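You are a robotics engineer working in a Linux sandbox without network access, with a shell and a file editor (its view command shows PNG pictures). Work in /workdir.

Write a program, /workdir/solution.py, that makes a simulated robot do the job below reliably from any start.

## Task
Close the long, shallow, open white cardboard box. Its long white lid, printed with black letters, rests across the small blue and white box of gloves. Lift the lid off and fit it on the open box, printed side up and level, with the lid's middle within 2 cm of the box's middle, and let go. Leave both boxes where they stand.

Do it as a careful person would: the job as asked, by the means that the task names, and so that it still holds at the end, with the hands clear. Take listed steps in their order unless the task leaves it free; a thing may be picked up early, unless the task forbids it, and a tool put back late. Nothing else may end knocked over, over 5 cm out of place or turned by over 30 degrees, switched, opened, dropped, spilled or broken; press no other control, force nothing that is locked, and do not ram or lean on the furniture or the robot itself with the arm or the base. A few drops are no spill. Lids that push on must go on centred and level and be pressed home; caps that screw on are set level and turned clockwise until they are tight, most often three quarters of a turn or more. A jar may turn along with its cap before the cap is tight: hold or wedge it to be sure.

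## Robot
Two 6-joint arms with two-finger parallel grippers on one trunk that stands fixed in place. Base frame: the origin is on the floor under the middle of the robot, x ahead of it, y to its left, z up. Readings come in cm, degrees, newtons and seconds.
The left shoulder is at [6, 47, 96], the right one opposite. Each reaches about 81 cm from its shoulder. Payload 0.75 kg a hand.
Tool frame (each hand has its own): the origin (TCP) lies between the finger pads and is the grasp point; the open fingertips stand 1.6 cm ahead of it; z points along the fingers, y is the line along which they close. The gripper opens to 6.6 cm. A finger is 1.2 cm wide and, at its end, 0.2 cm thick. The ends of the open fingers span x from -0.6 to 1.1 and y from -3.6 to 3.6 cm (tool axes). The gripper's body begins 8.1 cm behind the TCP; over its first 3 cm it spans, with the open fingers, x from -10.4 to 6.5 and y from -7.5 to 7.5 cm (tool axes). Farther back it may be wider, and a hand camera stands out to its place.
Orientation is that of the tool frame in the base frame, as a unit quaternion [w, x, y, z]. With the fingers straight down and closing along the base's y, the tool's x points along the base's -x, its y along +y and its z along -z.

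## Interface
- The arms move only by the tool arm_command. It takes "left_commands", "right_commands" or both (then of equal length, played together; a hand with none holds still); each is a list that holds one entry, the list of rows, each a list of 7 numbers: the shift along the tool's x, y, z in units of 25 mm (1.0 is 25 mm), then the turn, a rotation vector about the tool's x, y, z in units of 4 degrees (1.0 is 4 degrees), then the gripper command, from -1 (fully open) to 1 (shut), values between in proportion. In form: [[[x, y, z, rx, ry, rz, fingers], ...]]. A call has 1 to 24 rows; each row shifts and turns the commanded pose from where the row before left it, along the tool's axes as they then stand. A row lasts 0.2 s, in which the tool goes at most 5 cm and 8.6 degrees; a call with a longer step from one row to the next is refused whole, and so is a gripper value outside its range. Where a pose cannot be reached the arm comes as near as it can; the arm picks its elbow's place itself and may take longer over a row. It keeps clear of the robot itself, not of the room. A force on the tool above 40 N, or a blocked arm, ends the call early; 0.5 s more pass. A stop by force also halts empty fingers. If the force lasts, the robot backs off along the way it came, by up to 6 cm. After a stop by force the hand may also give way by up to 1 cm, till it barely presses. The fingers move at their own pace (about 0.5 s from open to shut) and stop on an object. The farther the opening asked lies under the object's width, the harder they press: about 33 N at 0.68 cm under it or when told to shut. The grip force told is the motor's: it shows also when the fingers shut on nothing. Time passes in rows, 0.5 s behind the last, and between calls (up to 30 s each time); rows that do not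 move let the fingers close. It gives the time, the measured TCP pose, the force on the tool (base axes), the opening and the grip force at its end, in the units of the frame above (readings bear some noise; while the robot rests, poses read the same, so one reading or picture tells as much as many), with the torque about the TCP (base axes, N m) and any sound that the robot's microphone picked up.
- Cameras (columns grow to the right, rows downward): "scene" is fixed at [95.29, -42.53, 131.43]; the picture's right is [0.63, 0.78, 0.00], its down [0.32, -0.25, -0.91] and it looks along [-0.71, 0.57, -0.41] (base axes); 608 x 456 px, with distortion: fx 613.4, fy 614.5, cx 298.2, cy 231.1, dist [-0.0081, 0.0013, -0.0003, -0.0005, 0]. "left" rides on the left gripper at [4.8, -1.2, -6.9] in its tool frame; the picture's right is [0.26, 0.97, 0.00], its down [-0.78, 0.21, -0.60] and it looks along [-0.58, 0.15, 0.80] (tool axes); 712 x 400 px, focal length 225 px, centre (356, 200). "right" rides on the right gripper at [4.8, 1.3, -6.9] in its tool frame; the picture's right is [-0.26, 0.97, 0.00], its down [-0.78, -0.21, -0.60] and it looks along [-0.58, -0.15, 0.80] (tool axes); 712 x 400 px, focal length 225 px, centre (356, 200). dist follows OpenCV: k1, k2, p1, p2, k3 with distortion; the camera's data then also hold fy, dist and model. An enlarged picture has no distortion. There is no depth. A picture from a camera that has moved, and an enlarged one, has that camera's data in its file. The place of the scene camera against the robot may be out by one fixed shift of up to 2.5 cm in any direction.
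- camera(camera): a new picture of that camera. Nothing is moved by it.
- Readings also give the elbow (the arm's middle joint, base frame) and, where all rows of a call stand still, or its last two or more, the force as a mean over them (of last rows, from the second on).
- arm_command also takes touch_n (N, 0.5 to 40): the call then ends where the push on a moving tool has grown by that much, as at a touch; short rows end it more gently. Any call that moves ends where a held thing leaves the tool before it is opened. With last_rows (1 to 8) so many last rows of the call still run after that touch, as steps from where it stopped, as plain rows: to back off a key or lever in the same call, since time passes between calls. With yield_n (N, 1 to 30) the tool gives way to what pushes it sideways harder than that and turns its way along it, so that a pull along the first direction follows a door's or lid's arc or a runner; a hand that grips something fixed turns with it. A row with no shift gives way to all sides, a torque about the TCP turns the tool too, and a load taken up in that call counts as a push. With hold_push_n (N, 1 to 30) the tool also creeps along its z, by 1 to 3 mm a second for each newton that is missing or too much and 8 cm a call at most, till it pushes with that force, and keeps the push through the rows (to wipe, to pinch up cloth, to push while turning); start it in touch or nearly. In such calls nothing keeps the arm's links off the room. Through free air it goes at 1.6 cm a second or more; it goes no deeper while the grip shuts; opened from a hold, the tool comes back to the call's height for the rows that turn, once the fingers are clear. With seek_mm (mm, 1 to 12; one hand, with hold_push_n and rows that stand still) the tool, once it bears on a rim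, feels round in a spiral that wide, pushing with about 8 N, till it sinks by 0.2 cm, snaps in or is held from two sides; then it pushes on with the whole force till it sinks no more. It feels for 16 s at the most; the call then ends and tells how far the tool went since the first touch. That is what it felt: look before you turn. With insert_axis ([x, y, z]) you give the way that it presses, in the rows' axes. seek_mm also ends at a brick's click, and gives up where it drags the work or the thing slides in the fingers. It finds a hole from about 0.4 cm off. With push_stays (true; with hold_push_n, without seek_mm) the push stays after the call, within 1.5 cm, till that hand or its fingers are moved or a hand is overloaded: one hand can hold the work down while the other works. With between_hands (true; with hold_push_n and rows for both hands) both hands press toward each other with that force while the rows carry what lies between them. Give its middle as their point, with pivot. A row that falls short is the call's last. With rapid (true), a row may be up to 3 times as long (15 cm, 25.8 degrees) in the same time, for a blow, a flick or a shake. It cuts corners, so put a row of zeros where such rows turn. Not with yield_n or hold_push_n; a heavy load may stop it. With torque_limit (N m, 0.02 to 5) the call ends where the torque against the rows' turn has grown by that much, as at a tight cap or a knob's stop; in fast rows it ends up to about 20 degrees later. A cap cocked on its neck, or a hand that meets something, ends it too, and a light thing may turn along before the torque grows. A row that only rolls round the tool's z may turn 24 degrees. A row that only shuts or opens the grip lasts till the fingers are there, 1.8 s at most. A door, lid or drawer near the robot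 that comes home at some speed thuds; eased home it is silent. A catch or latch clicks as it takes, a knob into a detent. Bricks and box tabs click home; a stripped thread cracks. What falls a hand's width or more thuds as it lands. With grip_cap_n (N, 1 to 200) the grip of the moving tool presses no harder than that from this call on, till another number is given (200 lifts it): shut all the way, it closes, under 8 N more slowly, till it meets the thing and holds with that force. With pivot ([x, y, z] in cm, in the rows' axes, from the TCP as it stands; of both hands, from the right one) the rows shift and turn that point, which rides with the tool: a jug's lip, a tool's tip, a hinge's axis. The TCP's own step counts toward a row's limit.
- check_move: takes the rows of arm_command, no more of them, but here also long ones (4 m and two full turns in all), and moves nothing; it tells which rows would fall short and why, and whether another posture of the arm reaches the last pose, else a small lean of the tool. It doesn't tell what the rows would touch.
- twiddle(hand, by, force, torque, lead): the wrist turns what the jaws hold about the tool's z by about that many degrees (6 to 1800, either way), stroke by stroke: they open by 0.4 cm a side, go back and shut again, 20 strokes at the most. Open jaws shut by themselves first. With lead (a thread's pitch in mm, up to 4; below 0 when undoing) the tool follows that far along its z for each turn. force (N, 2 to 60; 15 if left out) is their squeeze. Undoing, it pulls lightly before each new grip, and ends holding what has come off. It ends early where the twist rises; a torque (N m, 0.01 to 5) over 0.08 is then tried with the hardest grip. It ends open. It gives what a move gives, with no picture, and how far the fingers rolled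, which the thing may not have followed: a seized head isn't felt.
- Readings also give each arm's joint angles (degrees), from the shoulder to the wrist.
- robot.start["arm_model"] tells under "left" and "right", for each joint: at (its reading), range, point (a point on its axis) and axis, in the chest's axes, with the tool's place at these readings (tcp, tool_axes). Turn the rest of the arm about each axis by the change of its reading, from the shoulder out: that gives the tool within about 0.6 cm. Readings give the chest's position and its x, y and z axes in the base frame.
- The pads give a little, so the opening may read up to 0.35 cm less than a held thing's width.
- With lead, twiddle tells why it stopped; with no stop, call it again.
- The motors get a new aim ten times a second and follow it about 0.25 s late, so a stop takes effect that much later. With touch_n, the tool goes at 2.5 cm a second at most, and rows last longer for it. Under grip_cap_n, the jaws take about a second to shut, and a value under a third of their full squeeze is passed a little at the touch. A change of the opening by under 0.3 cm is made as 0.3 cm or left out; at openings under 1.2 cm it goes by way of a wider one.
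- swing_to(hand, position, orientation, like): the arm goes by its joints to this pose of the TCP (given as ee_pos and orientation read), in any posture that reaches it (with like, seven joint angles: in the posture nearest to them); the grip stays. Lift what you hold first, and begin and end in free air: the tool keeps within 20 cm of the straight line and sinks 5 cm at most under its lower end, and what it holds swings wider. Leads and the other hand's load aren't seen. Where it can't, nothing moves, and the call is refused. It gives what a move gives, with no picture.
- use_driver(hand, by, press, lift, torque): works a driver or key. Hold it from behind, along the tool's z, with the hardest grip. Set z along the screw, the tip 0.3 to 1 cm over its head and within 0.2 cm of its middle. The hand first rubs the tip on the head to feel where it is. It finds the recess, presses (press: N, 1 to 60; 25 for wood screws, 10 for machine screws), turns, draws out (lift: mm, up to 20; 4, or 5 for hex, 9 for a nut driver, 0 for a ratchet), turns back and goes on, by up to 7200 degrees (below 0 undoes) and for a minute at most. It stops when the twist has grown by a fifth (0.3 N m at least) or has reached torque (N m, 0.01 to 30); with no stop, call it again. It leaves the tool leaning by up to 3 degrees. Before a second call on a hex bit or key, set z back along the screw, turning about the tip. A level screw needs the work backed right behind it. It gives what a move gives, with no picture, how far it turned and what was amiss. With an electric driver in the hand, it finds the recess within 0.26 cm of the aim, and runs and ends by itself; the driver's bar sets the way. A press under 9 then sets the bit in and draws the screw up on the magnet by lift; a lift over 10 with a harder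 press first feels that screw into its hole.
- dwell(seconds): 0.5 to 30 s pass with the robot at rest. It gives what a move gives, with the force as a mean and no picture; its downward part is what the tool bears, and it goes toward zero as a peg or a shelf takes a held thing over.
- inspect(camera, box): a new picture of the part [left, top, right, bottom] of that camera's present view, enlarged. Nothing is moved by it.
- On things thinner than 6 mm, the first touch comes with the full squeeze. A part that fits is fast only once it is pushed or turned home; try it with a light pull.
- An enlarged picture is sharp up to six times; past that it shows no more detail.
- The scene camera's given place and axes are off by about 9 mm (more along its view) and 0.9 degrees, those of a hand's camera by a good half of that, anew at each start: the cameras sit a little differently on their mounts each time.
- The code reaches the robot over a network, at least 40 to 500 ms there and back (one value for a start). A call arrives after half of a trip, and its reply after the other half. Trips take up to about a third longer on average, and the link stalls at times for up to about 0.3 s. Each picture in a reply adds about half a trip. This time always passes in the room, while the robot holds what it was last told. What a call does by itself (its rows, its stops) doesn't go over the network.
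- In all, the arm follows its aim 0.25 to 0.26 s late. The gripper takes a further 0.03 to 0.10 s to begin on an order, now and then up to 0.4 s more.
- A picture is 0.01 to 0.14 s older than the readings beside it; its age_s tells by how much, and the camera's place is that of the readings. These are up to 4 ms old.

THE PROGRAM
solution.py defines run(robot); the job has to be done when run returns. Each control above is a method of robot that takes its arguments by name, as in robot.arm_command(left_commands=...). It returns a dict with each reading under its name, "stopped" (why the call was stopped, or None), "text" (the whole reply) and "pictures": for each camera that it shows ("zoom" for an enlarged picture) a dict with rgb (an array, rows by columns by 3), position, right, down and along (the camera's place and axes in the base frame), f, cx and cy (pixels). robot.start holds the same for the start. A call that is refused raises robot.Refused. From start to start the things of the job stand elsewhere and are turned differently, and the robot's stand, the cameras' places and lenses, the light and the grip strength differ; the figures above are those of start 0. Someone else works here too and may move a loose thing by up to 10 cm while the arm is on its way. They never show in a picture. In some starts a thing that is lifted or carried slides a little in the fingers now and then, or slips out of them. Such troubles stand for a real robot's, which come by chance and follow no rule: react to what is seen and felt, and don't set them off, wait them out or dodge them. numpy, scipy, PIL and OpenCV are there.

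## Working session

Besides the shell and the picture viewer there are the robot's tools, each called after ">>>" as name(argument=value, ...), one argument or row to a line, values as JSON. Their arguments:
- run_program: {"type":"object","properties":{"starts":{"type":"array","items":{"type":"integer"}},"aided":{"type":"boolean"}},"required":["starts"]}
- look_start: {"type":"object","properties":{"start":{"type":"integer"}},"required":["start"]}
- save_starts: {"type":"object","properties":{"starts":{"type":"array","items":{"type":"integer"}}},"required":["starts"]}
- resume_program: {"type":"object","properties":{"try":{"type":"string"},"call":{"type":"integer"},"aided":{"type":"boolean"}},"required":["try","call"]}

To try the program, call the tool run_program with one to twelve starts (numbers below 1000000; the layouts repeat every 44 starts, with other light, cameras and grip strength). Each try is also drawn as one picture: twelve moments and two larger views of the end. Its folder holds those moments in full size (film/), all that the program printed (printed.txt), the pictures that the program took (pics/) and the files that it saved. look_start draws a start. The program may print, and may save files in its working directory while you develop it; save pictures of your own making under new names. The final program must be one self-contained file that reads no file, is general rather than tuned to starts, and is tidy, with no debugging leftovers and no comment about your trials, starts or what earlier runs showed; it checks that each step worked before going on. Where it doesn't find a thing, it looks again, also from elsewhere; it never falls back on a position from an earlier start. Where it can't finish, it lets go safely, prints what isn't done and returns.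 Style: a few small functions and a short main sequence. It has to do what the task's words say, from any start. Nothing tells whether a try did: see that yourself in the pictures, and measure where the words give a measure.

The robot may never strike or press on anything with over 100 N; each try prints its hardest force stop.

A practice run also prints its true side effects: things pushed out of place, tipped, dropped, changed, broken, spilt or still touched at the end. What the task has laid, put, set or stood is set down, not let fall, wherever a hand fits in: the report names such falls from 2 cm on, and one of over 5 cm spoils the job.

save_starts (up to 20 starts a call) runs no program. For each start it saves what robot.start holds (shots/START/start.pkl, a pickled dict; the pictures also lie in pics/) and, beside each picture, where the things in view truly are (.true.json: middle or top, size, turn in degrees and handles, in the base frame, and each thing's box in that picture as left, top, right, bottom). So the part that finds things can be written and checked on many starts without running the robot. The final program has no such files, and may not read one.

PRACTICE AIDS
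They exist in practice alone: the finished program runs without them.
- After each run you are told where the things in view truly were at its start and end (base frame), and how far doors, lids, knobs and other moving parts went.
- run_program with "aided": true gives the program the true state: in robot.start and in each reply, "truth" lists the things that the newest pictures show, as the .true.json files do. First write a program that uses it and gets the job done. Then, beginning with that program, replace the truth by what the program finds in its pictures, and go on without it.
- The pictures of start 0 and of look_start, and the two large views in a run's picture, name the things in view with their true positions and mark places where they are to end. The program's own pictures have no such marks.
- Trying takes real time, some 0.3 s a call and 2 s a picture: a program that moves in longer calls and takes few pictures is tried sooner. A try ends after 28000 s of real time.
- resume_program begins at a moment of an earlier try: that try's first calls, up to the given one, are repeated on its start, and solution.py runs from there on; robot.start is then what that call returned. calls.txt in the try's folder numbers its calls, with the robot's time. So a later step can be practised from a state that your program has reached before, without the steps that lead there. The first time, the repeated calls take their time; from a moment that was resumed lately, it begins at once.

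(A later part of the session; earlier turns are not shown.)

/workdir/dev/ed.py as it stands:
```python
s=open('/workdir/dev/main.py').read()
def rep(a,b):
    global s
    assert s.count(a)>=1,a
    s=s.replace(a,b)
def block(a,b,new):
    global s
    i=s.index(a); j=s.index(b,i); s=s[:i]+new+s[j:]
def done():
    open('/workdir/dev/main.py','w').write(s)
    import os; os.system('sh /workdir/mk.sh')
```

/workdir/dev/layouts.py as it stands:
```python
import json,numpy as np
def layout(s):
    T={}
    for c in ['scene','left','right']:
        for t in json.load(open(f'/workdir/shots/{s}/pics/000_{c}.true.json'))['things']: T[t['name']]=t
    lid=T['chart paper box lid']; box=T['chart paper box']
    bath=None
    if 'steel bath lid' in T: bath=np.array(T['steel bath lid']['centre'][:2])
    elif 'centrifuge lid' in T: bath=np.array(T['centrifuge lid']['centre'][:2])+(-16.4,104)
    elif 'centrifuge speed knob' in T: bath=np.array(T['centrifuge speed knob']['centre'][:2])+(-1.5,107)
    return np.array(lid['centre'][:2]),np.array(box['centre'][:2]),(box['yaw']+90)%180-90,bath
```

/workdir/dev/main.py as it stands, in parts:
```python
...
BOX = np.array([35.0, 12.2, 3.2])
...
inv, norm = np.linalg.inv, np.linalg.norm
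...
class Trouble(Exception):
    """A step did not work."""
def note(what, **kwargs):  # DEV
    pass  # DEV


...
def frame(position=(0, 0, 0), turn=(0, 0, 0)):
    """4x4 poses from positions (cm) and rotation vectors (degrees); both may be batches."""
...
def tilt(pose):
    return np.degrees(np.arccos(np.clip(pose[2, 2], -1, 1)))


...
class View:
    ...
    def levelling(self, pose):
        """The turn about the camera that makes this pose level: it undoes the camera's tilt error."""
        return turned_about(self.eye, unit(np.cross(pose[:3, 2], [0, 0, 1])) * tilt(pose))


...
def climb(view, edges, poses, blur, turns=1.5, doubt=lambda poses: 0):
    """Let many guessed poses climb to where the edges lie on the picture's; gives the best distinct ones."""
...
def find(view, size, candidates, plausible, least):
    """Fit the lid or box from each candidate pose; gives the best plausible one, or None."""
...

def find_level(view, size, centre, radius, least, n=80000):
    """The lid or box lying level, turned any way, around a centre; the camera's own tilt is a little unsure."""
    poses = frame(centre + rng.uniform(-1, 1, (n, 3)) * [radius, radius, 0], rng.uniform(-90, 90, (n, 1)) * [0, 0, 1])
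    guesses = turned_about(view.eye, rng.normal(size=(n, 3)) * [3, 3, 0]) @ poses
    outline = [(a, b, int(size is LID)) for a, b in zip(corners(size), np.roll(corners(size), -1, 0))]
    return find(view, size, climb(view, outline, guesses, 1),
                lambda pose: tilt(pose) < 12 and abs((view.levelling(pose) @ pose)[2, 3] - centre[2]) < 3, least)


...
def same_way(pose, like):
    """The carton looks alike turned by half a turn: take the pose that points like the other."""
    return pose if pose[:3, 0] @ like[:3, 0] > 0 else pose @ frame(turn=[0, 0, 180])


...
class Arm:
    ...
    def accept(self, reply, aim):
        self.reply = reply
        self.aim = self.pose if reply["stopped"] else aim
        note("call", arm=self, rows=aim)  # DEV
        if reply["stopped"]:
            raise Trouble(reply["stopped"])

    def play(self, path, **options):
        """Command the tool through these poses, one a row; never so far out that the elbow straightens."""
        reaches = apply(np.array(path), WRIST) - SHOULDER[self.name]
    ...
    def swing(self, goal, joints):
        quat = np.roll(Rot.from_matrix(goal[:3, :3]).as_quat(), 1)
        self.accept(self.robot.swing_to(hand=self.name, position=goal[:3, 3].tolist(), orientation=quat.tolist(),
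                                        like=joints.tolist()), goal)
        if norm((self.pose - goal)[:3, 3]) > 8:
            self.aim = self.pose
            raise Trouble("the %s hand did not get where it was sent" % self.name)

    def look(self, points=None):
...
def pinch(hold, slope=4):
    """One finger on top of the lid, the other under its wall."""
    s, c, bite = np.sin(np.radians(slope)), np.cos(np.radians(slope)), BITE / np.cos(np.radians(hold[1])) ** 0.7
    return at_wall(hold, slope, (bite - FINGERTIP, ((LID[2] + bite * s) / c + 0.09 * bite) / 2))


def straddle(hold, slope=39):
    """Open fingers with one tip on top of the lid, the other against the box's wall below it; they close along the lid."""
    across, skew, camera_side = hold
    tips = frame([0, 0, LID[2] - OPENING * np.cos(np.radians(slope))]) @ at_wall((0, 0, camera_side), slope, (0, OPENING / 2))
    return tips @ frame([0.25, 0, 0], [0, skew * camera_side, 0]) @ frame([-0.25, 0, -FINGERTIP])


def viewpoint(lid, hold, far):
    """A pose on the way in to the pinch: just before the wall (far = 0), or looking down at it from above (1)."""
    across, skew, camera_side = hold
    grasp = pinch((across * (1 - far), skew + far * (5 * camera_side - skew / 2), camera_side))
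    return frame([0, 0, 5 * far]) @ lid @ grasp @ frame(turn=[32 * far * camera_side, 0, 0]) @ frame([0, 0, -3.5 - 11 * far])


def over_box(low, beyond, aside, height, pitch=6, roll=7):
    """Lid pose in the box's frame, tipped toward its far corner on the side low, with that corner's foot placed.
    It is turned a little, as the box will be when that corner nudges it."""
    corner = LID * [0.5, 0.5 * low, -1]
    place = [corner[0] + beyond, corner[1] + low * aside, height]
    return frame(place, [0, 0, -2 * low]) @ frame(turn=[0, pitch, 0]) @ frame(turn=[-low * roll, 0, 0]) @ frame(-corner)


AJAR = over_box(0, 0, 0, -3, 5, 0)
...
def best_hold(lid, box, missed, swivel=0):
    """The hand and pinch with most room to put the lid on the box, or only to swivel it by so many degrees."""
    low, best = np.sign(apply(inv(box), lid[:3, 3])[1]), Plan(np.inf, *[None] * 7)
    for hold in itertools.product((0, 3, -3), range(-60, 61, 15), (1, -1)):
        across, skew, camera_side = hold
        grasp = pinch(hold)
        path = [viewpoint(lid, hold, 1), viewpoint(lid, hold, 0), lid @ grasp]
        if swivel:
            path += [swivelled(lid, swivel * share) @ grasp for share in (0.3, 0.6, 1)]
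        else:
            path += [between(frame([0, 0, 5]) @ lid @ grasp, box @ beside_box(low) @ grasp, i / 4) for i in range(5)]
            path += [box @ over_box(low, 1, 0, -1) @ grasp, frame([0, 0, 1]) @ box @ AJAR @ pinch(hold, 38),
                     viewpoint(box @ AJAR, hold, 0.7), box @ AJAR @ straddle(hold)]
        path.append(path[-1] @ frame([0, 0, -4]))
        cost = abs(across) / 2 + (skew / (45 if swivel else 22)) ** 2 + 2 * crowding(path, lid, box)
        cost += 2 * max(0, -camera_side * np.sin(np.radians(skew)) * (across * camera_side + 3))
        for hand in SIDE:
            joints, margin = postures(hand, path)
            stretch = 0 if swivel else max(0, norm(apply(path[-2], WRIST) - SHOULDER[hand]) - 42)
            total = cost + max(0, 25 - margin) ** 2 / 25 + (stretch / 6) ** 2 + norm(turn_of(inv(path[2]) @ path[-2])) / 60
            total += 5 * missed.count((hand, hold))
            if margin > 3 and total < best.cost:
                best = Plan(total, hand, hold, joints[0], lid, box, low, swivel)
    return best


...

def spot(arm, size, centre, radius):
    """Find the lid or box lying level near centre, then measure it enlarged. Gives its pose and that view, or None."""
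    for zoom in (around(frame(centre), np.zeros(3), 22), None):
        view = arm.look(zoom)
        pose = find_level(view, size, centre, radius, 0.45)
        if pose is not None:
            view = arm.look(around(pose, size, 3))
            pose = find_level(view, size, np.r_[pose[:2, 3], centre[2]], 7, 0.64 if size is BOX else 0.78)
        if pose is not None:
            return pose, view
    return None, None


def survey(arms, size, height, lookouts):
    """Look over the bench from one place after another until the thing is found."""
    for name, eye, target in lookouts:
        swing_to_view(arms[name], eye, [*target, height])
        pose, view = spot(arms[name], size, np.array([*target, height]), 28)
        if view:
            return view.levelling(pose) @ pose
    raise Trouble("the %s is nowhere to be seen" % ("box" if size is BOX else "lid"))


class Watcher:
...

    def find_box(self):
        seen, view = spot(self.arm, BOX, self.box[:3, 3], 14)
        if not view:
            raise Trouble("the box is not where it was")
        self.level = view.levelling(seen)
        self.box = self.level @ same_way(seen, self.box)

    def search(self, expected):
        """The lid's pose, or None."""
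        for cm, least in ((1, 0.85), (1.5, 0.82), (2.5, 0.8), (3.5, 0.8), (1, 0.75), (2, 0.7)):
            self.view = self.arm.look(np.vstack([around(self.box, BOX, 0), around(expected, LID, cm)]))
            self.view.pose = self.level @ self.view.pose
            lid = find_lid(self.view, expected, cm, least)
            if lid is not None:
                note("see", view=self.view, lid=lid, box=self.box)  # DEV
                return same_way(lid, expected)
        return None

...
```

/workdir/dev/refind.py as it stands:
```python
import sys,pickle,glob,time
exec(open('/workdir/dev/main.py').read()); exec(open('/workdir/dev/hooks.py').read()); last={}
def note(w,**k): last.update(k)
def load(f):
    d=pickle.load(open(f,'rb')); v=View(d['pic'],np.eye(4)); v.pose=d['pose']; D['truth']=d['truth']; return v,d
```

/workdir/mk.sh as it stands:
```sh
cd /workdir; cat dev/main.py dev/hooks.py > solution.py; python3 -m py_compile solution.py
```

View /tmp/a.png

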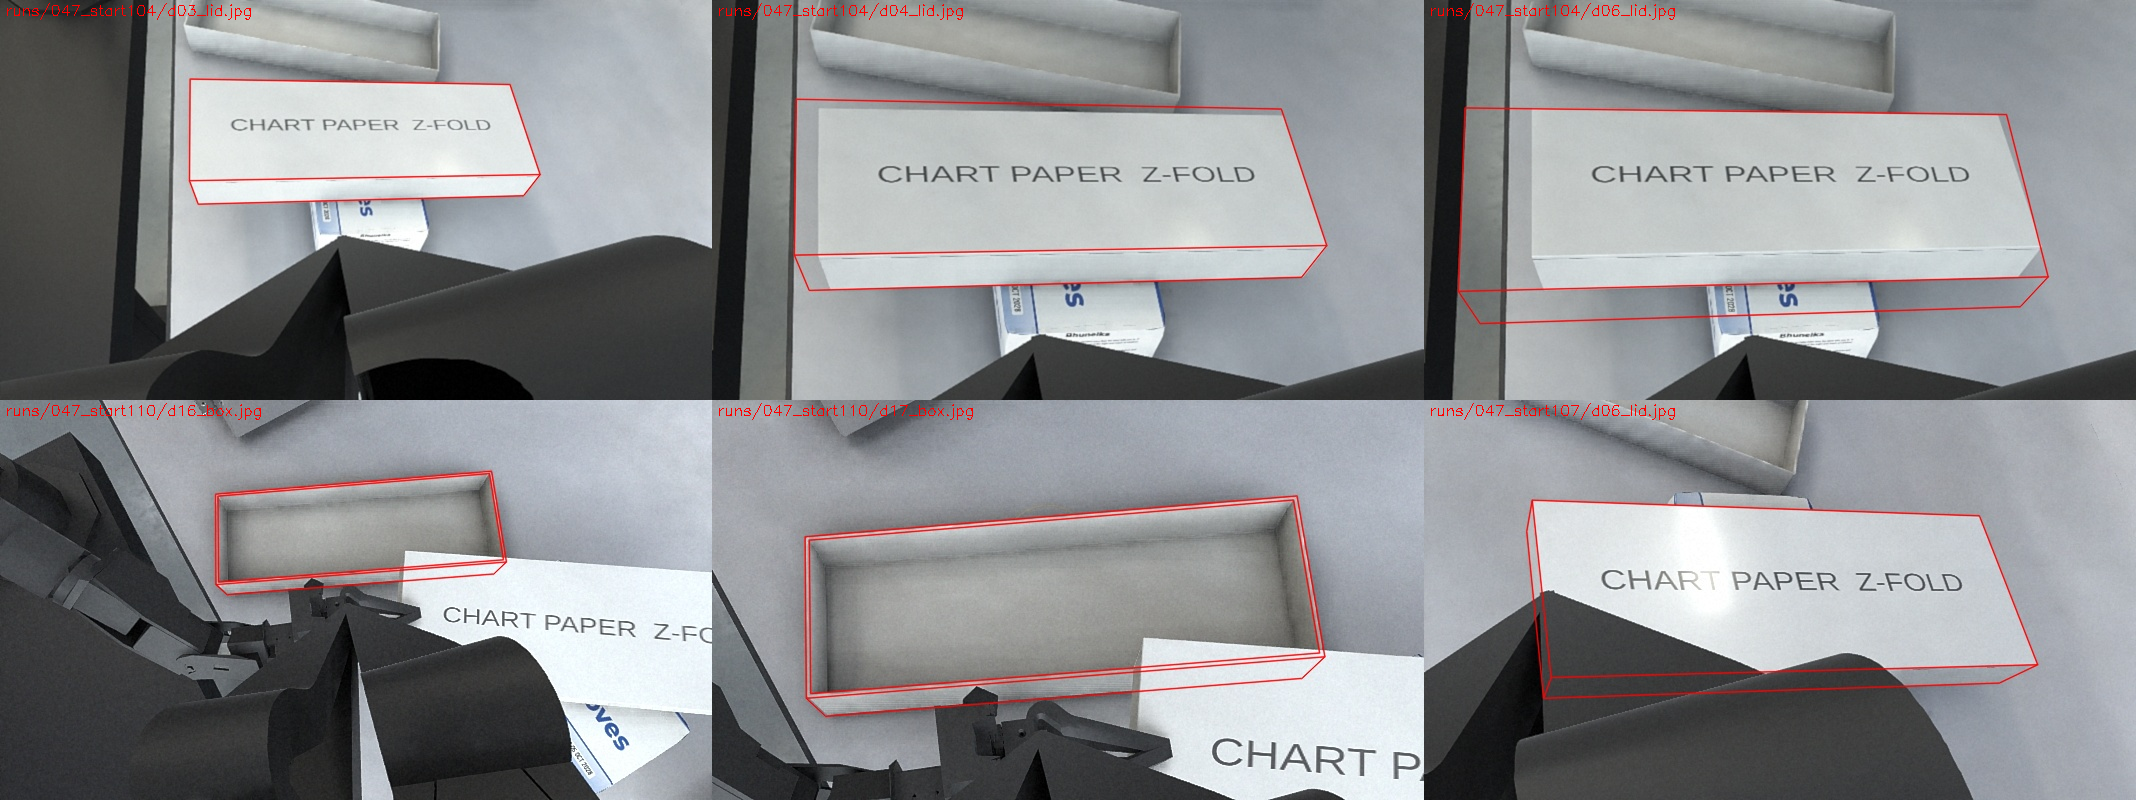

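```bash
cd /workdir; python3 - <<'E'
exec(open('/workdir/dev/ed.py').read())
rep('def find_level(view, size, centre, radius, least, n=80000):','def find_level(view, size, centre, radius, least, seeds=(), n=80000):')
rep('return find(view, size, climb(view, outline, guesses, 1),','return find(view, size, [*seeds, *climb(view, outline, guesses, 1)],')
rep('def spot(arm, size, centre, radius):','def spot(arm, size, centre, radius, least):')
rep('7, 0.64 if size is BOX else 0.78)','7, least, [pose])')
rep('np.array([*target, height]), 28)','np.array([*target, height]), 28, 0.64 if size is BOX else 0.78)')
block('    def find_box(self):','    def search(','''    def find_box(self):
        """Measure the box and the camera's tilt. Where the box was, a partial match will do: the lid may hide some of it."""
        for radius, least in ((14, 0.64), (2, 0.52)):
            seen, view = spot(self.arm, BOX, self.box[:3, 3], radius, least)
            if view:
                self.level = view.levelling(seen)
                self.box = self.level @ same_way(seen, self.box)
                return
        raise Trouble("the box is not where it was")

''')
rep('''        self.aim = self.pose if reply["stopped"] else aim
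        note("call", arm=self, rows=aim)  # DEV
        if reply["stopped"]:
            raise Trouble(reply["stopped"])
''','''        note("call", arm=self, rows=aim)  # DEV
        failed = reply["stopped"] or norm((self.pose - aim)[:3, 3]) > 6.5
        self.aim = self.pose if failed else aim
        if failed:
            raise Trouble(reply["stopped"] or "the %s hand did not get where it was sent" % self.name)
''')
rep('''        if norm((self.pose - goal)[:3, 3]) > 8:
            self.aim = self.pose
            raise Trouble("the %s hand did not get where it was sent" % self.name)
''','')
rep('path = [viewpoint(lid, hold, 1), viewpoint(lid, hold, 0), lid @ grasp]','path = [viewpoint(lid, hold, far) for far in (1, 0.7, 0.4, 0.2, 0)] + [lid @ grasp]')
rep('''            path += [box @ over_box(low, 1, 0, -1) @ grasp, frame([0, 0, 1]) @ box @ AJAR @ pinch(hold, 38),
                     viewpoint(box @ AJAR, hold, 0.7), box @ AJAR @ straddle(hold)]''','''            path += [box @ over_box(low, 1, 0, -1) @ grasp]
            path += [frame([0, 0, 1]) @ box @ AJAR @ pinch(hold, slope) for slope in (20, 38)]
            path += [viewpoint(box @ AJAR, hold, 0.7), box @ AJAR @ straddle(hold)]''')
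rep('inv(path[2]) @ path[-2]','inv(lid @ grasp) @ path[-2]')
done()
E
python3 - <<'E'
import pickle,glob,numpy as np
L=[]
for f in glob.glob('/workdir/runs/04[4567]_*/rec.pkl'):
    r=pickle.load(open(f,'rb'))
    d=[np.linalg.norm((x['pose']-x['rows'])[:3,3]) for x in r]
    i=int(np.argmax(d)); L.append((round(d[i],1),f.split('/')[3],i,len(r),round(max(d[2:]),1)))
print(sorted(L)[::-1][:25])
E
cat dev/tplan.py
```

```text
[(np.float64(31.6), '047_start107', 16, 117, np.float64(31.6)), (np.float64(27.8), '046_start102', 5, 26, np.float64(27.8)), (np.float64(24.2), '044_start31', 23, 26, np.float64(24.2)), (np.float64(8.3), '044_start29', 106, 109, np.float64(8.3)), (np.float64(4.4), '045_start72', 41, 93, np.float64(4.4)), (np.float64(4.3), '046_start93', 18, 78, np.float64(4.3)), (np.float64(4.3), '044_start28', 51, 85, np.float64(4.3)), (np.float64(4.1), '047_start97', 18, 83, np.float64(4.1)), (np.float64(4.1), '046_start97', 16, 58, np.float64(4.1)), (np.float64(4.1), '044_start45', 51, 89, np.float64(4.1)), (np.float64(3.9), '045_start61', 24, 88, np.float64(3.9)), (np.float64(3.9), '045_start52', 26, 66, np.float64(3.9)), (np.float64(3.9), '045_start45', 27, 64, np.float64(3.9)), (np.float64(3.8), '046_start90', 16, 73, np.float64(3.8)), (np.float64(3.8), '045_start73', 15, 80, np.float64(3.8)), (np.float64(3.8), '045_start55', 34, 58, np.float64(3.8)), (np.float64(3.6), '047_start118', 19, 80, np.float64(3.6)), (np.float64(3.6), '047_start112', 26, 63, np.float64(3.6)), (np.float64(3.6), '045_start67', 1, 76, np.float64(3.5)), (np.float64(3.6), '045_start47', 21, 63, np.float64(3.6)), (np.float64(3.6), '044_start51', 19, 56, np.float64(3.6)), (np.float64(3.6), '044_start30', 16, 73, np.float64(3.6)), (np.float64(3.5), '047_start110', 59, 117, np.float64(3.5)), (np.float64(3.4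), '046_start95', 18, 55, np.float64(3.4)), (np.float64(3.3), '046_start103', 43, 83, np.float64(3.3))]
exec(open('/workdir/dev/refind.py').read()); exec(open('/workdir/dev/layouts.py').read())
import multiprocessing as mp
def job(s):
    l,b,y,bath=layout(s); lid=frame([*l,LID_Z]); box=frame([*b,RIM_Z],[0,0,y]); t=time.time(); o=f'{s} {l} {b} {y:.0f}:'
    for k in range(3):
        w=plan(lid,box); o+=f' {w.hand} {w.hold} sw{w.swivel} end{w.lid[0,0]:.0f} c{w.cost:.1f} |'
        if not w.swivel: break
        lid=swivelled(w.lid,w.swivel)
    return o+f' {time.time()-t:.0f}s'
for o in mp.Pool(2).map(job,range(32)): print(o)
```

```bash
cd /workdir; sed -i 's/plan(lid,box)/plan(lid,box,[])/' dev/tplan.py; cat dev/refind.py | head -5; OMP_NUM_THREADS=1 python3 dev/tplan.py
```

```text
import sys,pickle,glob,time
exec(open('/workdir/dev/main.py').read()); exec(open('/workdir/dev/hooks.py').read()); last={}
def note(w,**k): last.update(k)
def load(f):
    d=pickle.load(open(f,'rb')); v=View(d['pic'],np.eye(4)); v.pose=d['pose']; D['truth']=d['truth']; return v,d
0 [54.  -5.1] [44.8 19.5] 10: left (0, -15, -1) sw0 end1 c1.9 | 1s
1 [ 49. -12.] [45.3 19.5] 13: left (0, -30, -1) sw0 end1 c3.3 | 1s
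2 [54. -9.] [65.2 16.2] -5: right (0, 30, 1) sw-20 end1 c7.1 | left (-3, 15, 1) sw0 end1 c3.1 | 2s
3 [ 44.3 -13. ] [52.2 20. ] 28: left (0, -45, -1) sw0 end1 c5.0 | 1s
4 [44.  -7.9] [39.  19.4] -22: left (0, -30, -1) sw-20 end1 c10.1 | left (0, 30, 1) sw0 end1 c6.0 | 2s
5 [ 41. -18.] [40.1 21.8] -1: left (0, -60, -1) sw-35 end1 c7.2 | left (0, 15, 1) sw0 end1 c1.5 | 2s
6 [ 49.  -13.7] [44.  12.2] 21: right (0, 15, 1) sw0 end1 c1.7 | 1s
7 [59.2 -3. ] [51.9 26.8] 6: left (0, 0, -1) sw0 end1 c1.0 | 1s
8 [49.  -9.8] [44.2 17.5] 8: left (0, -30, -1) sw0 end1 c2.6 | 1s
9 [ 50.6 -13. ] [54.6 21.8] -31: left (0, -45, -1) sw-35 end1 c11.5 | left (-3, 45, 1) sw0 end1 c6.5 | 3s
10 [ 49.  -16.3] [50.3 14.6] -26: right (0, 15, -1) sw-35 end1 c6.5 | left (0, 15, 1) sw0 end1 c1.1 | 2s
11 [ 62.3 -13. ] [49.6 11.2] 1: right (0, 30, 1) sw0 end1 c4.4 | 1s
12 [51.4 -8. ] [38.6 23.7] -6: right (0, 30, 1) sw-20 end1 c8.5 | left (0, 15, 1) sw0 end1 c4.4 | 2s
13 [49.  -7.2] [50.  17.5] -21: right (0, 30, 1) sw-20 end1 c5.2 | left (0, 15, 1) sw0 end1 c1.1 | 2s
14 [39.1 -8. ] [41.3 24.8] -10: left (0, -45, -1) sw-20 end1 c7.4 | left (0, 30, 1) sw0 end1 c3.1 | 2s
15 [ 42.1 -18. ] [53.6  6. ] -18: right (3, 15, -1) sw-35 end1 c7.2 | left (0, 15, 1) sw0 end1 c1.5 | 2s
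16 [49.  -4.5] [46.9 22.5] -12: right (0, 30, 1) sw-20 end1 c5.2 | left (0, 15, 1) sw0 end1 c1.1 | 2s
17 [54.8 -8. ] [64.1 12.4] 6: left (0, -15, -1) sw-20 end1 c6.0 | left (0, 0, 1) sw0 end1 c2.0 | 2s
18 [ 49.  -20.8] [46.  15.5] 80: right (0, -45, -1) sw0 end1 c13.3 | 2s
19 [ 63.2 -18. ] [57.3 10.2] -22: right (0, 30, 1) sw-35 end1 c11.1 | left (-3, 15, 1) sw0 end1 c6.5 | 4s
20 [49.  -1.2] [56.5 22.1] -8: left (0, -15, -1) sw-20 end1 c6.5 | left (0, 30, 1) sw0 end1 c2.6 | 2s
21 [ 49.  -10.3] [60.9 16.4] 11: right (0, 0, -1) sw-20 end1 c5.1 | left (0, 0, -1) sw0 end1 c1.2 | 2s
22 [ 56.9 -13. ] [47.2 14. ] -26: right (0, 0, -1) sw-20 end1 c5.3 | left (0, 15, 1) sw0 end1 c1.4 | 2s
23 [49.  -8.4] [53.6 18.7] -5: right (0, 30, 1) sw-20 end1 c4.8 | left (0, 0, 1) sw0 end1 c0.7 | 2s
24 [54.  -4.8] [49.9 24.4] 13: left (0, -15, -1) sw0 end1 c1.2 | 1s
25 [44.   0.4] [35.8 31.3] -16: left (0, -30, -1) sw-20 end1 c21.3 | left (0, 45, 1) sw0 end1 c17.3 | 4s
26 [39.2 -8. ] [43.3 19.5] -15: left (0, -45, -1) sw-20 end1 c5.4 | left (0, 0, 1) sw0 end1 c1.1 | 2s
27 [54.  -1.8] [49.8 17.6] -2: left (0, -15, -1) sw0 end1 c1.1 | 1s
28 [ 64.9 -18. ] [62.7 13.4] -28: right (0, 30, 1) sw-35 end1 c13.5 | left (-3, 15, 1) sw0 end1 c8.8 | 3s
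29 [54.  -9.7] [58.6 16.2] 2: right (0, 30, 1) sw-20 end1 c5.6 | left (0, 15, 1) sw0 end1 c1.6 | 2s
30 [ 34.3 -13. ] [39.5 24.3] 5: left (0, -60, -1) sw-20 end1 c6.5 | left (0, 0, 1) sw0 end1 c1.8 | 2s
31 [44.   6.5] [54.4 31.3] 2: left (0, 0, 1) sw0 end1 c0.8 | 1s
```

>>> run_program(
  starts=[104,107,110,132,134,136,141,144,147,150,157,160],
  aided=true,
)

```text
start 104: the program ran to its end; ended at 230 s after 121 calls; force stops 0; side effects: none; picture: runs/048_start104/film.png
truly, at the start (base frame, cm): chart paper box lid middle [49.0, -4.5, 98.2], turned 0.0 degrees; chart paper box middle [46.9, 22.5, 91.6], turned 168.0 degrees; centrifuge power button middle [53.7, -56.4, 92.6], slid to -0.0 (shut 0.0, open 0.2); centrifuge speed knob middle [53.1, -51.0, 93.2], turned to 0.0 degrees (shut 0.0, open 270.0); box of nitrile gloves middle [49.0, -4.5, 93.3], turned -90.0 degrees; centrifuge lid middle [67.9, -48.0, 107.6], turned to -0.0 degrees (shut 0.0, open 100.0); centrifuge middle [68.2, -48.0, 98.0], turned -90.0 degrees
truly, at the end (base frame, cm): chart paper box lid middle [46.5, 23.1, 91.9], turned -10.0 degrees; chart paper box middle [46.5, 23.1, 91.6], turned 170.0 degrees; box of nitrile gloves middle [49.0, -4.5, 93.3], turned -90.0 degrees
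truly, parts that move: centrifuge power button slides from 0 (shut) to 2 (open) mm: -0 at the start, -0 to -0 on the way, -0 at the end; centrifuge speed knob turns from 0 (shut) to 270 (open) degrees: 0 at the start, 0 to 0 on the way, 0 at the end; centrifuge lid turns from 0 (shut) to 100 (open) degrees: -0 at the start, -0 to -0 on the way, -0 at the end

start 107: the program ran to its end; ended at 199 s after 149 calls; force stops 0; side effects: none; picture: runs/048_start107/film.png
truly, at the start (base frame, cm): chart paper box lid middle [63.2, -18.0, 98.2], turned 0.0 degrees; chart paper box middle [57.3, 10.2, 91.6], turned 157.0 degrees; centrifuge power button middle [53.7, -61.4, 92.6], slid to -0.0 (shut 0.0, open 0.2); centrifuge speed knob middle [53.0, -56.0, 93.2], turned to 0.0 degrees (shut 0.0, open 270.0); centrifuge lid middle [67.9, -53.0, 107.6], turned to -0.0 degrees (shut 0.0, open 100.0); centrifuge middle [68.2, -53.0, 98.0], turned -90.0 degrees
truly, at the end (base frame, cm): chart paper box lid middle [57.5, 10.5, 91.9], turned -21.0 degrees; chart paper box middle [57.4, 10.6, 91.6], turned 159.0 degrees; box of nitrile gloves middle [63.2, -18.0, 93.3], turned -90.0 degrees; warming bath return hose middle [62.3, 38.0, 128.3]; steel bath lid middle [51.5, 51.0, 120.7], turned -90.0 degrees; warming bath cord middle [84.2, 16.7, 114.8]
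truly, parts that move: centrifuge power button slides from 0 (shut) to 2 (open) mm: -0 at the start, -0 to -0 on the way, -0 at the end; centrifuge speed knob turns from 0 (shut) to 270 (open) degrees: 0 at the start, 0 to 0 on the way, 0 at the end; centrifuge lid turns from 0 (shut) to 100 (open) degrees: -0 at the start, -0 to -0 on the way, -0 at the end

start 110: the program ran to its end; ended at 234 s after 135 calls; force stops 0; side effects: none; picture: runs/048_start110/film.png
truly, at the start (base frame, cm): chart paper box lid middle [56.9, -13.0, 98.2], turned 0.0 degrees; chart paper box middle [47.2, 14.0, 91.6], turned -26.0 degrees; centrifuge speed knob middle [53.0, -51.0, 93.2], turned to 0.0 degrees (shut 0.0, open 270.0); box of nitrile gloves middle [56.9, -13.0, 93.3], turned -90.0 degrees; centrifuge lid middle [67.9, -48.0, 107.6], turned to -0.0 degrees (shut 0.0, open 100.0); centrifuge middle [68.2, -48.0, 98.0], turned -90.0 degrees
truly, at the end (base frame, cm): chart paper box lid middle [48.2, 14.8, 91.9], turned -21.0 degrees; chart paper box middle [48.1, 14.7, 91.6], turned -21.0 degrees; box of nitrile gloves middle [56.9, -13.0, 93.3], turned -90.0 degrees; steel bath lid middle [51.5, 56.0, 120.7], turned -90.0 degrees
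truly, parts that move: centrifuge speed knob turns from 0 (shut) to 270 (open) degrees: 0 at the start, 0 to 0 on the way, 0 at the end; centrifuge lid turns from 0 (shut) to 100 (open) degrees: -0 at the start, -0 to -0 on the way, -0 at the end
Trouble: stopped in row 9 (left hand): the held thing left the tool; the commanded pose is now the measured one

start 132: the program ran to its end; ended at 144 s after 94 calls; force stops 0; side effects: none; picture: runs/048_start132/film.png
truly, at the start (base frame, cm): chart paper box lid middle [54.0, -5.1, 98.2], turned 0.0 degrees; chart paper box middle [44.8, 19.5, 91.6], turned -170.0 degrees; centrifuge power button middle [58.7, -56.4, 92.6], slid to -0.0 (shut 0.0, open 0.2); centrifuge speed knob middle [58.1, -51.0, 93.2], turned to 0.0 degrees (shut 0.0, open 270.0); box of nitrile gloves middle [54.0, -5.1, 93.3], turned -90.0 degrees; centrifuge lid middle [72.9, -48.0, 107.6], turned to -0.0 degrees (shut 0.0, open 100.0); centrifuge middle [73.2, -48.0, 98.0], turned -90.0 degrees
truly, at the end (base frame, cm): chart paper box lid middle [44.1, 19.8, 91.9], turned 12.0 degrees; chart paper box middle [44.0, 19.8, 91.6], turned -168.0 degrees; box of nitrile gloves middle [54.0, -5.1, 93.3], turned -90.0 degrees
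truly, parts that move: centrifuge power button slides from 0 (shut) to 2 (open) mm: -0 at the start, -0 to -0 on the way, -0 at the end; centrifuge speed knob turns from 0 (shut) to 270 (open) degrees: 0 at the start, 0 to 0 on the way, 0 at the end; centrifuge lid turns from 0 (shut) to 100 (open) degrees: -0 at the start, -0 to -0 on the way, -0 at the end

start 134: the program ran to its end; ended at 172 s after 123 calls; force stops 0; side effects: none; picture: runs/048_start134/film.png
truly, at the start (base frame, cm): chart paper box lid middle [54.0, -9.0, 98.2], turned 0.0 degrees; chart paper box middle [65.2, 16.2, 91.6], turned -5.0 degrees; box of nitrile gloves middle [54.0, -9.0, 93.3], turned -90.0 degrees; centrifuge speed knob middle [58.1, -36.0, 93.2], turned to 0.0 degrees (shut 0.0, open 270.0)
truly, at the end (base frame, cm): chart paper box lid middle [65.4, 16.9, 91.9], turned -3.0 degrees; chart paper box middle [65.3, 16.9, 91.6], turned -3.0 degrees; box of nitrile gloves middle [54.0, -9.0, 93.3], turned -90.0 degrees; centrifuge lid middle [72.9, -33.0, 107.6], turned to -0.0 degrees (shut 0.0, open 100.0); centrifuge speed knob middle [58.1, -36.0, 93.2], turned to 0.0 degrees (shut 0.0, open 270.0); centrifuge middle [73.2, -33.0, 98.0], turned -90.0 degrees
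truly, parts that move: centrifuge speed knob turns from 0 (shut) to 270 (open) degrees: 0 at the start, 0 to 0 on the way, 0 at the end; centrifuge lid turns from 0 (shut) to 100 (open) degrees: -0 at the start, -0 to -0 on the way, -0 at the end; centrifuge power button slides from 0 (shut) to 2 (open) mm: -0 at the start, -0 to -0 on the way, -0 at the end

start 136: the program ran to its end; ended at 206 s after 131 calls; force stops 0; side effects: none; picture: runs/048_start136/film.png
truly, at the start (base frame, cm): chart paper box lid middle [44.0, -7.9, 98.2], turned 0.0 degrees; chart paper box middle [39.0, 19.4, 91.6], turned -22.0 degrees; centrifuge power button middle [48.7, -61.4, 92.6], slid to -0.0 (shut 0.0, open 0.2); centrifuge speed knob middle [48.0, -56.0, 93.2], turned to 0.0 degrees (shut 0.0, open 270.0); centrifuge lid middle [62.9, -53.0, 107.6], turned to -0.0 degrees (shut 0.0, open 100.0); centrifuge middle [63.2, -53.0, 98.0], turned -90.0 degrees; steel bath lid middle [46.5, 51.0, 120.7], turned -90.0 degrees; box of nitrile gloves middle [44.0, -7.9, 93.3], turned -90.0 degrees; warming bath return hose middle [57.3, 38.0, 128.3]
truly, at the end (base frame, cm): chart paper box lid middle [38.6, 20.3, 91.9], turned -20.0 degrees; chart paper box middle [38.5, 20.3, 91.6], turned -20.0 degrees; box of nitrile gloves middle [44.0, -7.9, 93.3], turned -90.0 degrees; steel bath lid middle [46.5, 51.0, 120.7], turned -90.0 degrees
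truly, parts that move: centrifuge power button slides from 0 (shut) to 2 (open) mm: -0 at the start, -0 to -0 on the way, -0 at the end; centrifuge speed knob turns from 0 (shut) to 270 (open) degrees: 0 at the start, 0 to 0 on the way, 0 at the end; centrifuge lid turns from 0 (shut) to 100 (open) degrees: -0 at the start, -0 to -0 on the way, -0 at the end
Trouble: it found no way there; nothing moved

start 141: the program ran to its end; ended at 215 s after 132 calls; force stops 0; side effects: none; picture: runs/048_start141/film.png
truly, at the start (base frame, cm): chart paper box lid middle [50.6, -13.0, 98.2], turned 0.0 degrees; chart paper box middle [54.6, 21.8, 91.6], turned -31.0 degrees; centrifuge power button middle [58.7, -56.4, 92.6], slid to -0.0 (shut 0.0, open 0.2); centrifuge speed knob middle [58.0, -51.0, 93.2], turned to 0.0 degrees (shut 0.0, open 270.0); box of nitrile gloves middle [50.6, -13.0, 93.3], turned -90.0 degrees; centrifuge lid middle [72.9, -48.0, 107.6], turned to -0.0 degrees (shut 0.0, open 100.0)
truly, at the end (base frame, cm): chart paper box lid middle [54.6, 22.3, 91.9], turned -29.0 degrees; chart paper box middle [54.5, 22.3, 91.6], turned -29.0 degrees; box of nitrile gloves middle [50.6, -13.0, 93.3], turned -90.0 degrees
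truly, parts that move: centrifuge power button slides from 0 (shut) to 2 (open) mm: -0 at the start, -0 to -0 on the way, -0 at the end; centrifuge speed knob turns from 0 (shut) to 270 (open) degrees: 0 at the start, 0 to 0 on the way, 0 at the end; centrifuge lid turns from 0 (shut) to 100 (open) degrees: -0 at the start, -0 to -0 on the way, -0 at the end
Trouble: it found no way there; nothing moved

start 144: the simulator could not run this start; take another

start 147: the program ran to its end; ended at 164 s after 112 calls; force stops 0; side effects: none; picture: runs/048_start147/film.png
truly, at the start (base frame, cm): chart paper box lid middle [42.1, -18.0, 98.2], turned 0.0 degrees; chart paper box middle [53.6, 6.0, 91.6], turned -18.0 degrees; box of nitrile gloves middle [42.1, -18.0, 93.3], turned -90.0 degrees
truly, at the end (base frame, cm): chart paper box lid middle [54.0, 6.3, 91.9], turned -15.0 degrees; chart paper box middle [53.9, 6.4, 91.6], turned -15.0 degrees; box of nitrile gloves middle [42.1, -18.0, 93.3], turned -90.0 degrees; warming bath return hose middle [62.3, 38.0, 128.3]; steel bath lid middle [51.5, 51.0, 120.7], turned -90.0 degrees
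truly, parts that move: centrifuge lid turns from 0 (shut) to 100 (open) degrees: -0 at the start, -0 to -0 on the way, -0 at the end

start 150: the program ran to its end; ended at 140 s after 96 calls; force stops 0; side effects: none; picture: runs/048_start150/film.png
truly, at the start (base frame, cm): chart paper box lid middle [49.0, -20.8, 98.2], turned 0.0 degrees; chart paper box middle [46.0, 15.5, 91.6], turned 80.0 degrees; centrifuge power button middle [53.7, -56.4, 92.6], slid to -0.0 (shut 0.0, open 0.2); centrifuge speed knob middle [53.0, -51.0, 93.2], turned to 0.0 degrees (shut 0.0, open 270.0); box of nitrile gloves middle [49.0, -20.8, 93.3], turned -90.0 degrees; centrifuge lid middle [67.9, -48.0, 107.6], turned to -0.0 degrees (shut 0.0, open 100.0)
truly, at the end (base frame, cm): chart paper box lid middle [46.0, 16.2, 91.9], turned 81.0 degrees; chart paper box middle [45.9, 16.1, 91.6], turned 81.0 degrees; box of nitrile gloves middle [49.0, -20.8, 93.3], turned -90.0 degrees; warming bath return hose middle [62.3, 43.0, 128.3]; steel bath lid middle [51.5, 56.0, 120.7], turned -90.0 degrees
truly, parts that move: centrifuge power button slides from 0 (shut) to 2 (open) mm: -0 at the start, -0 to -0 on the way, -0 at the end; centrifuge speed knob turns from 0 (shut) to 270 (open) degrees: 0 at the start, 0 to 0 on the way, 0 at the end; centrifuge lid turns from 0 (shut) to 100 (open) degrees: -0 at the start, -0 to -0 on the way, -0 at the end

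start 157: the program ran to its end; ended at 271 s after 184 calls; force stops 0; side effects: gloves was pushed out of place; shelf cover was pushed out of place; shelf cover lid was dropped, not set down; picture: runs/048_start157/film.png
truly, at the start (base frame, cm): chart paper box lid middle [44.0, 0.4, 98.2], turned 0.0 degrees; chart paper box middle [35.8, 31.3, 91.6], turned 164.0 degrees; centrifuge speed knob middle [48.1, -46.0, 93.2], turned to 0.0 degrees (shut 0.0, open 270.0); centrifuge power button middle [48.7, -51.4, 92.6], slid to -0.0 (shut 0.0, open 0.2); centrifuge lid middle [62.9, -43.0, 107.6], turned to -0.0 degrees (shut 0.0, open 100.0); centrifuge middle [63.2, -43.0, 98.0], turned -90.0 degrees; steel bath lid middle [46.5, 61.0, 120.7], turned -90.0 degrees; box of nitrile gloves middle [44.0, 0.4, 93.3], turned -90.0 degrees; warming bath return hose middle [57.3, 48.0, 128.3]
truly, at the end (base frame, cm): chart paper box lid middle [37.4, 14.9, 93.3], turned -3.0 degrees; chart paper box middle [35.9, 15.0, 91.6], turned 177.0 degrees; centrifuge lid middle [62.9, -43.0, 107.6], turned to -0.0 degrees (shut 0.0, open 100.0); warming bath return hose middle [57.3, 48.0, 128.3]; centrifuge speed knob middle [48.1, -46.0, 93.2], turned to 0.0 degrees (shut 0.0, open 270.0); steel bath lid middle [46.5, 61.0, 120.7], turned -90.0 degrees; centrifuge middle [63.2, -43.0, 98.0], turned -90.0 degrees; box of nitrile gloves middle [45.5, -4.9, 93.3], turned -94.0 degrees; centrifuge power button middle [48.7, -51.4, 92.6], slid to -0.0 (shut 0.0, open 0.2)
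truly, parts that move: centrifuge speed knob turns from 0 (shut) to 270 (open) degrees: 0 at the start, 0 to 0 on the way, 0 at the end; centrifuge power button slides from 0 (shut) to 2 (open) mm: -0 at the start, -0 to -0 on the way, -0 at the end; centrifuge lid turns from 0 (shut) to 100 (open) degrees: -0 at the start, -0 to -0 on the way, -0 at the end
Trouble: the box is not where it was
Trouble: the box is nowhere to be seen
Trouble: the box is nowhere to be seen
Trouble: the box is nowhere to be seen
Not done: the lid is not seated on the box.

start 160: the program ran to its end; ended at 249 s after 153 calls; force stops 0; side effects: none; picture: runs/048_start160/film.png
truly, at the start (base frame, cm): chart paper box lid middle [64.9, -18.0, 98.2], turned 0.0 degrees; chart paper box middle [62.7, 13.4, 91.6], turned -28.0 degrees; centrifuge power button middle [58.7, -61.4, 92.6], slid to -0.0 (shut 0.0, open 0.2)
truly, at the end (base frame, cm): chart paper box lid middle [62.3, 14.3, 91.9], turned -26.0 degrees; chart paper box middle [62.2, 14.4, 91.6], turned -26.0 degrees; steel bath lid middle [56.5, 51.0, 120.7], turned -90.0 degrees; warming bath return hose middle [67.3, 38.0, 128.3]; box of nitrile gloves middle [64.9, -18.0, 93.3], turned -90.0 degrees
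truly, parts that move: centrifuge power button slides from 0 (shut) to 2 (open) mm: -0 at the start, -0 to -0 on the way, -0 at the end; centrifuge lid turns from 0 (shut) to 100 (open) degrees: -0 at the start, -0 to -0 on the way, -0 at the end; centrifuge speed knob turns from 0 (shut) to 270 (open) degrees: 0 at the start, 0 to 0 on the way, 0 at the end
```

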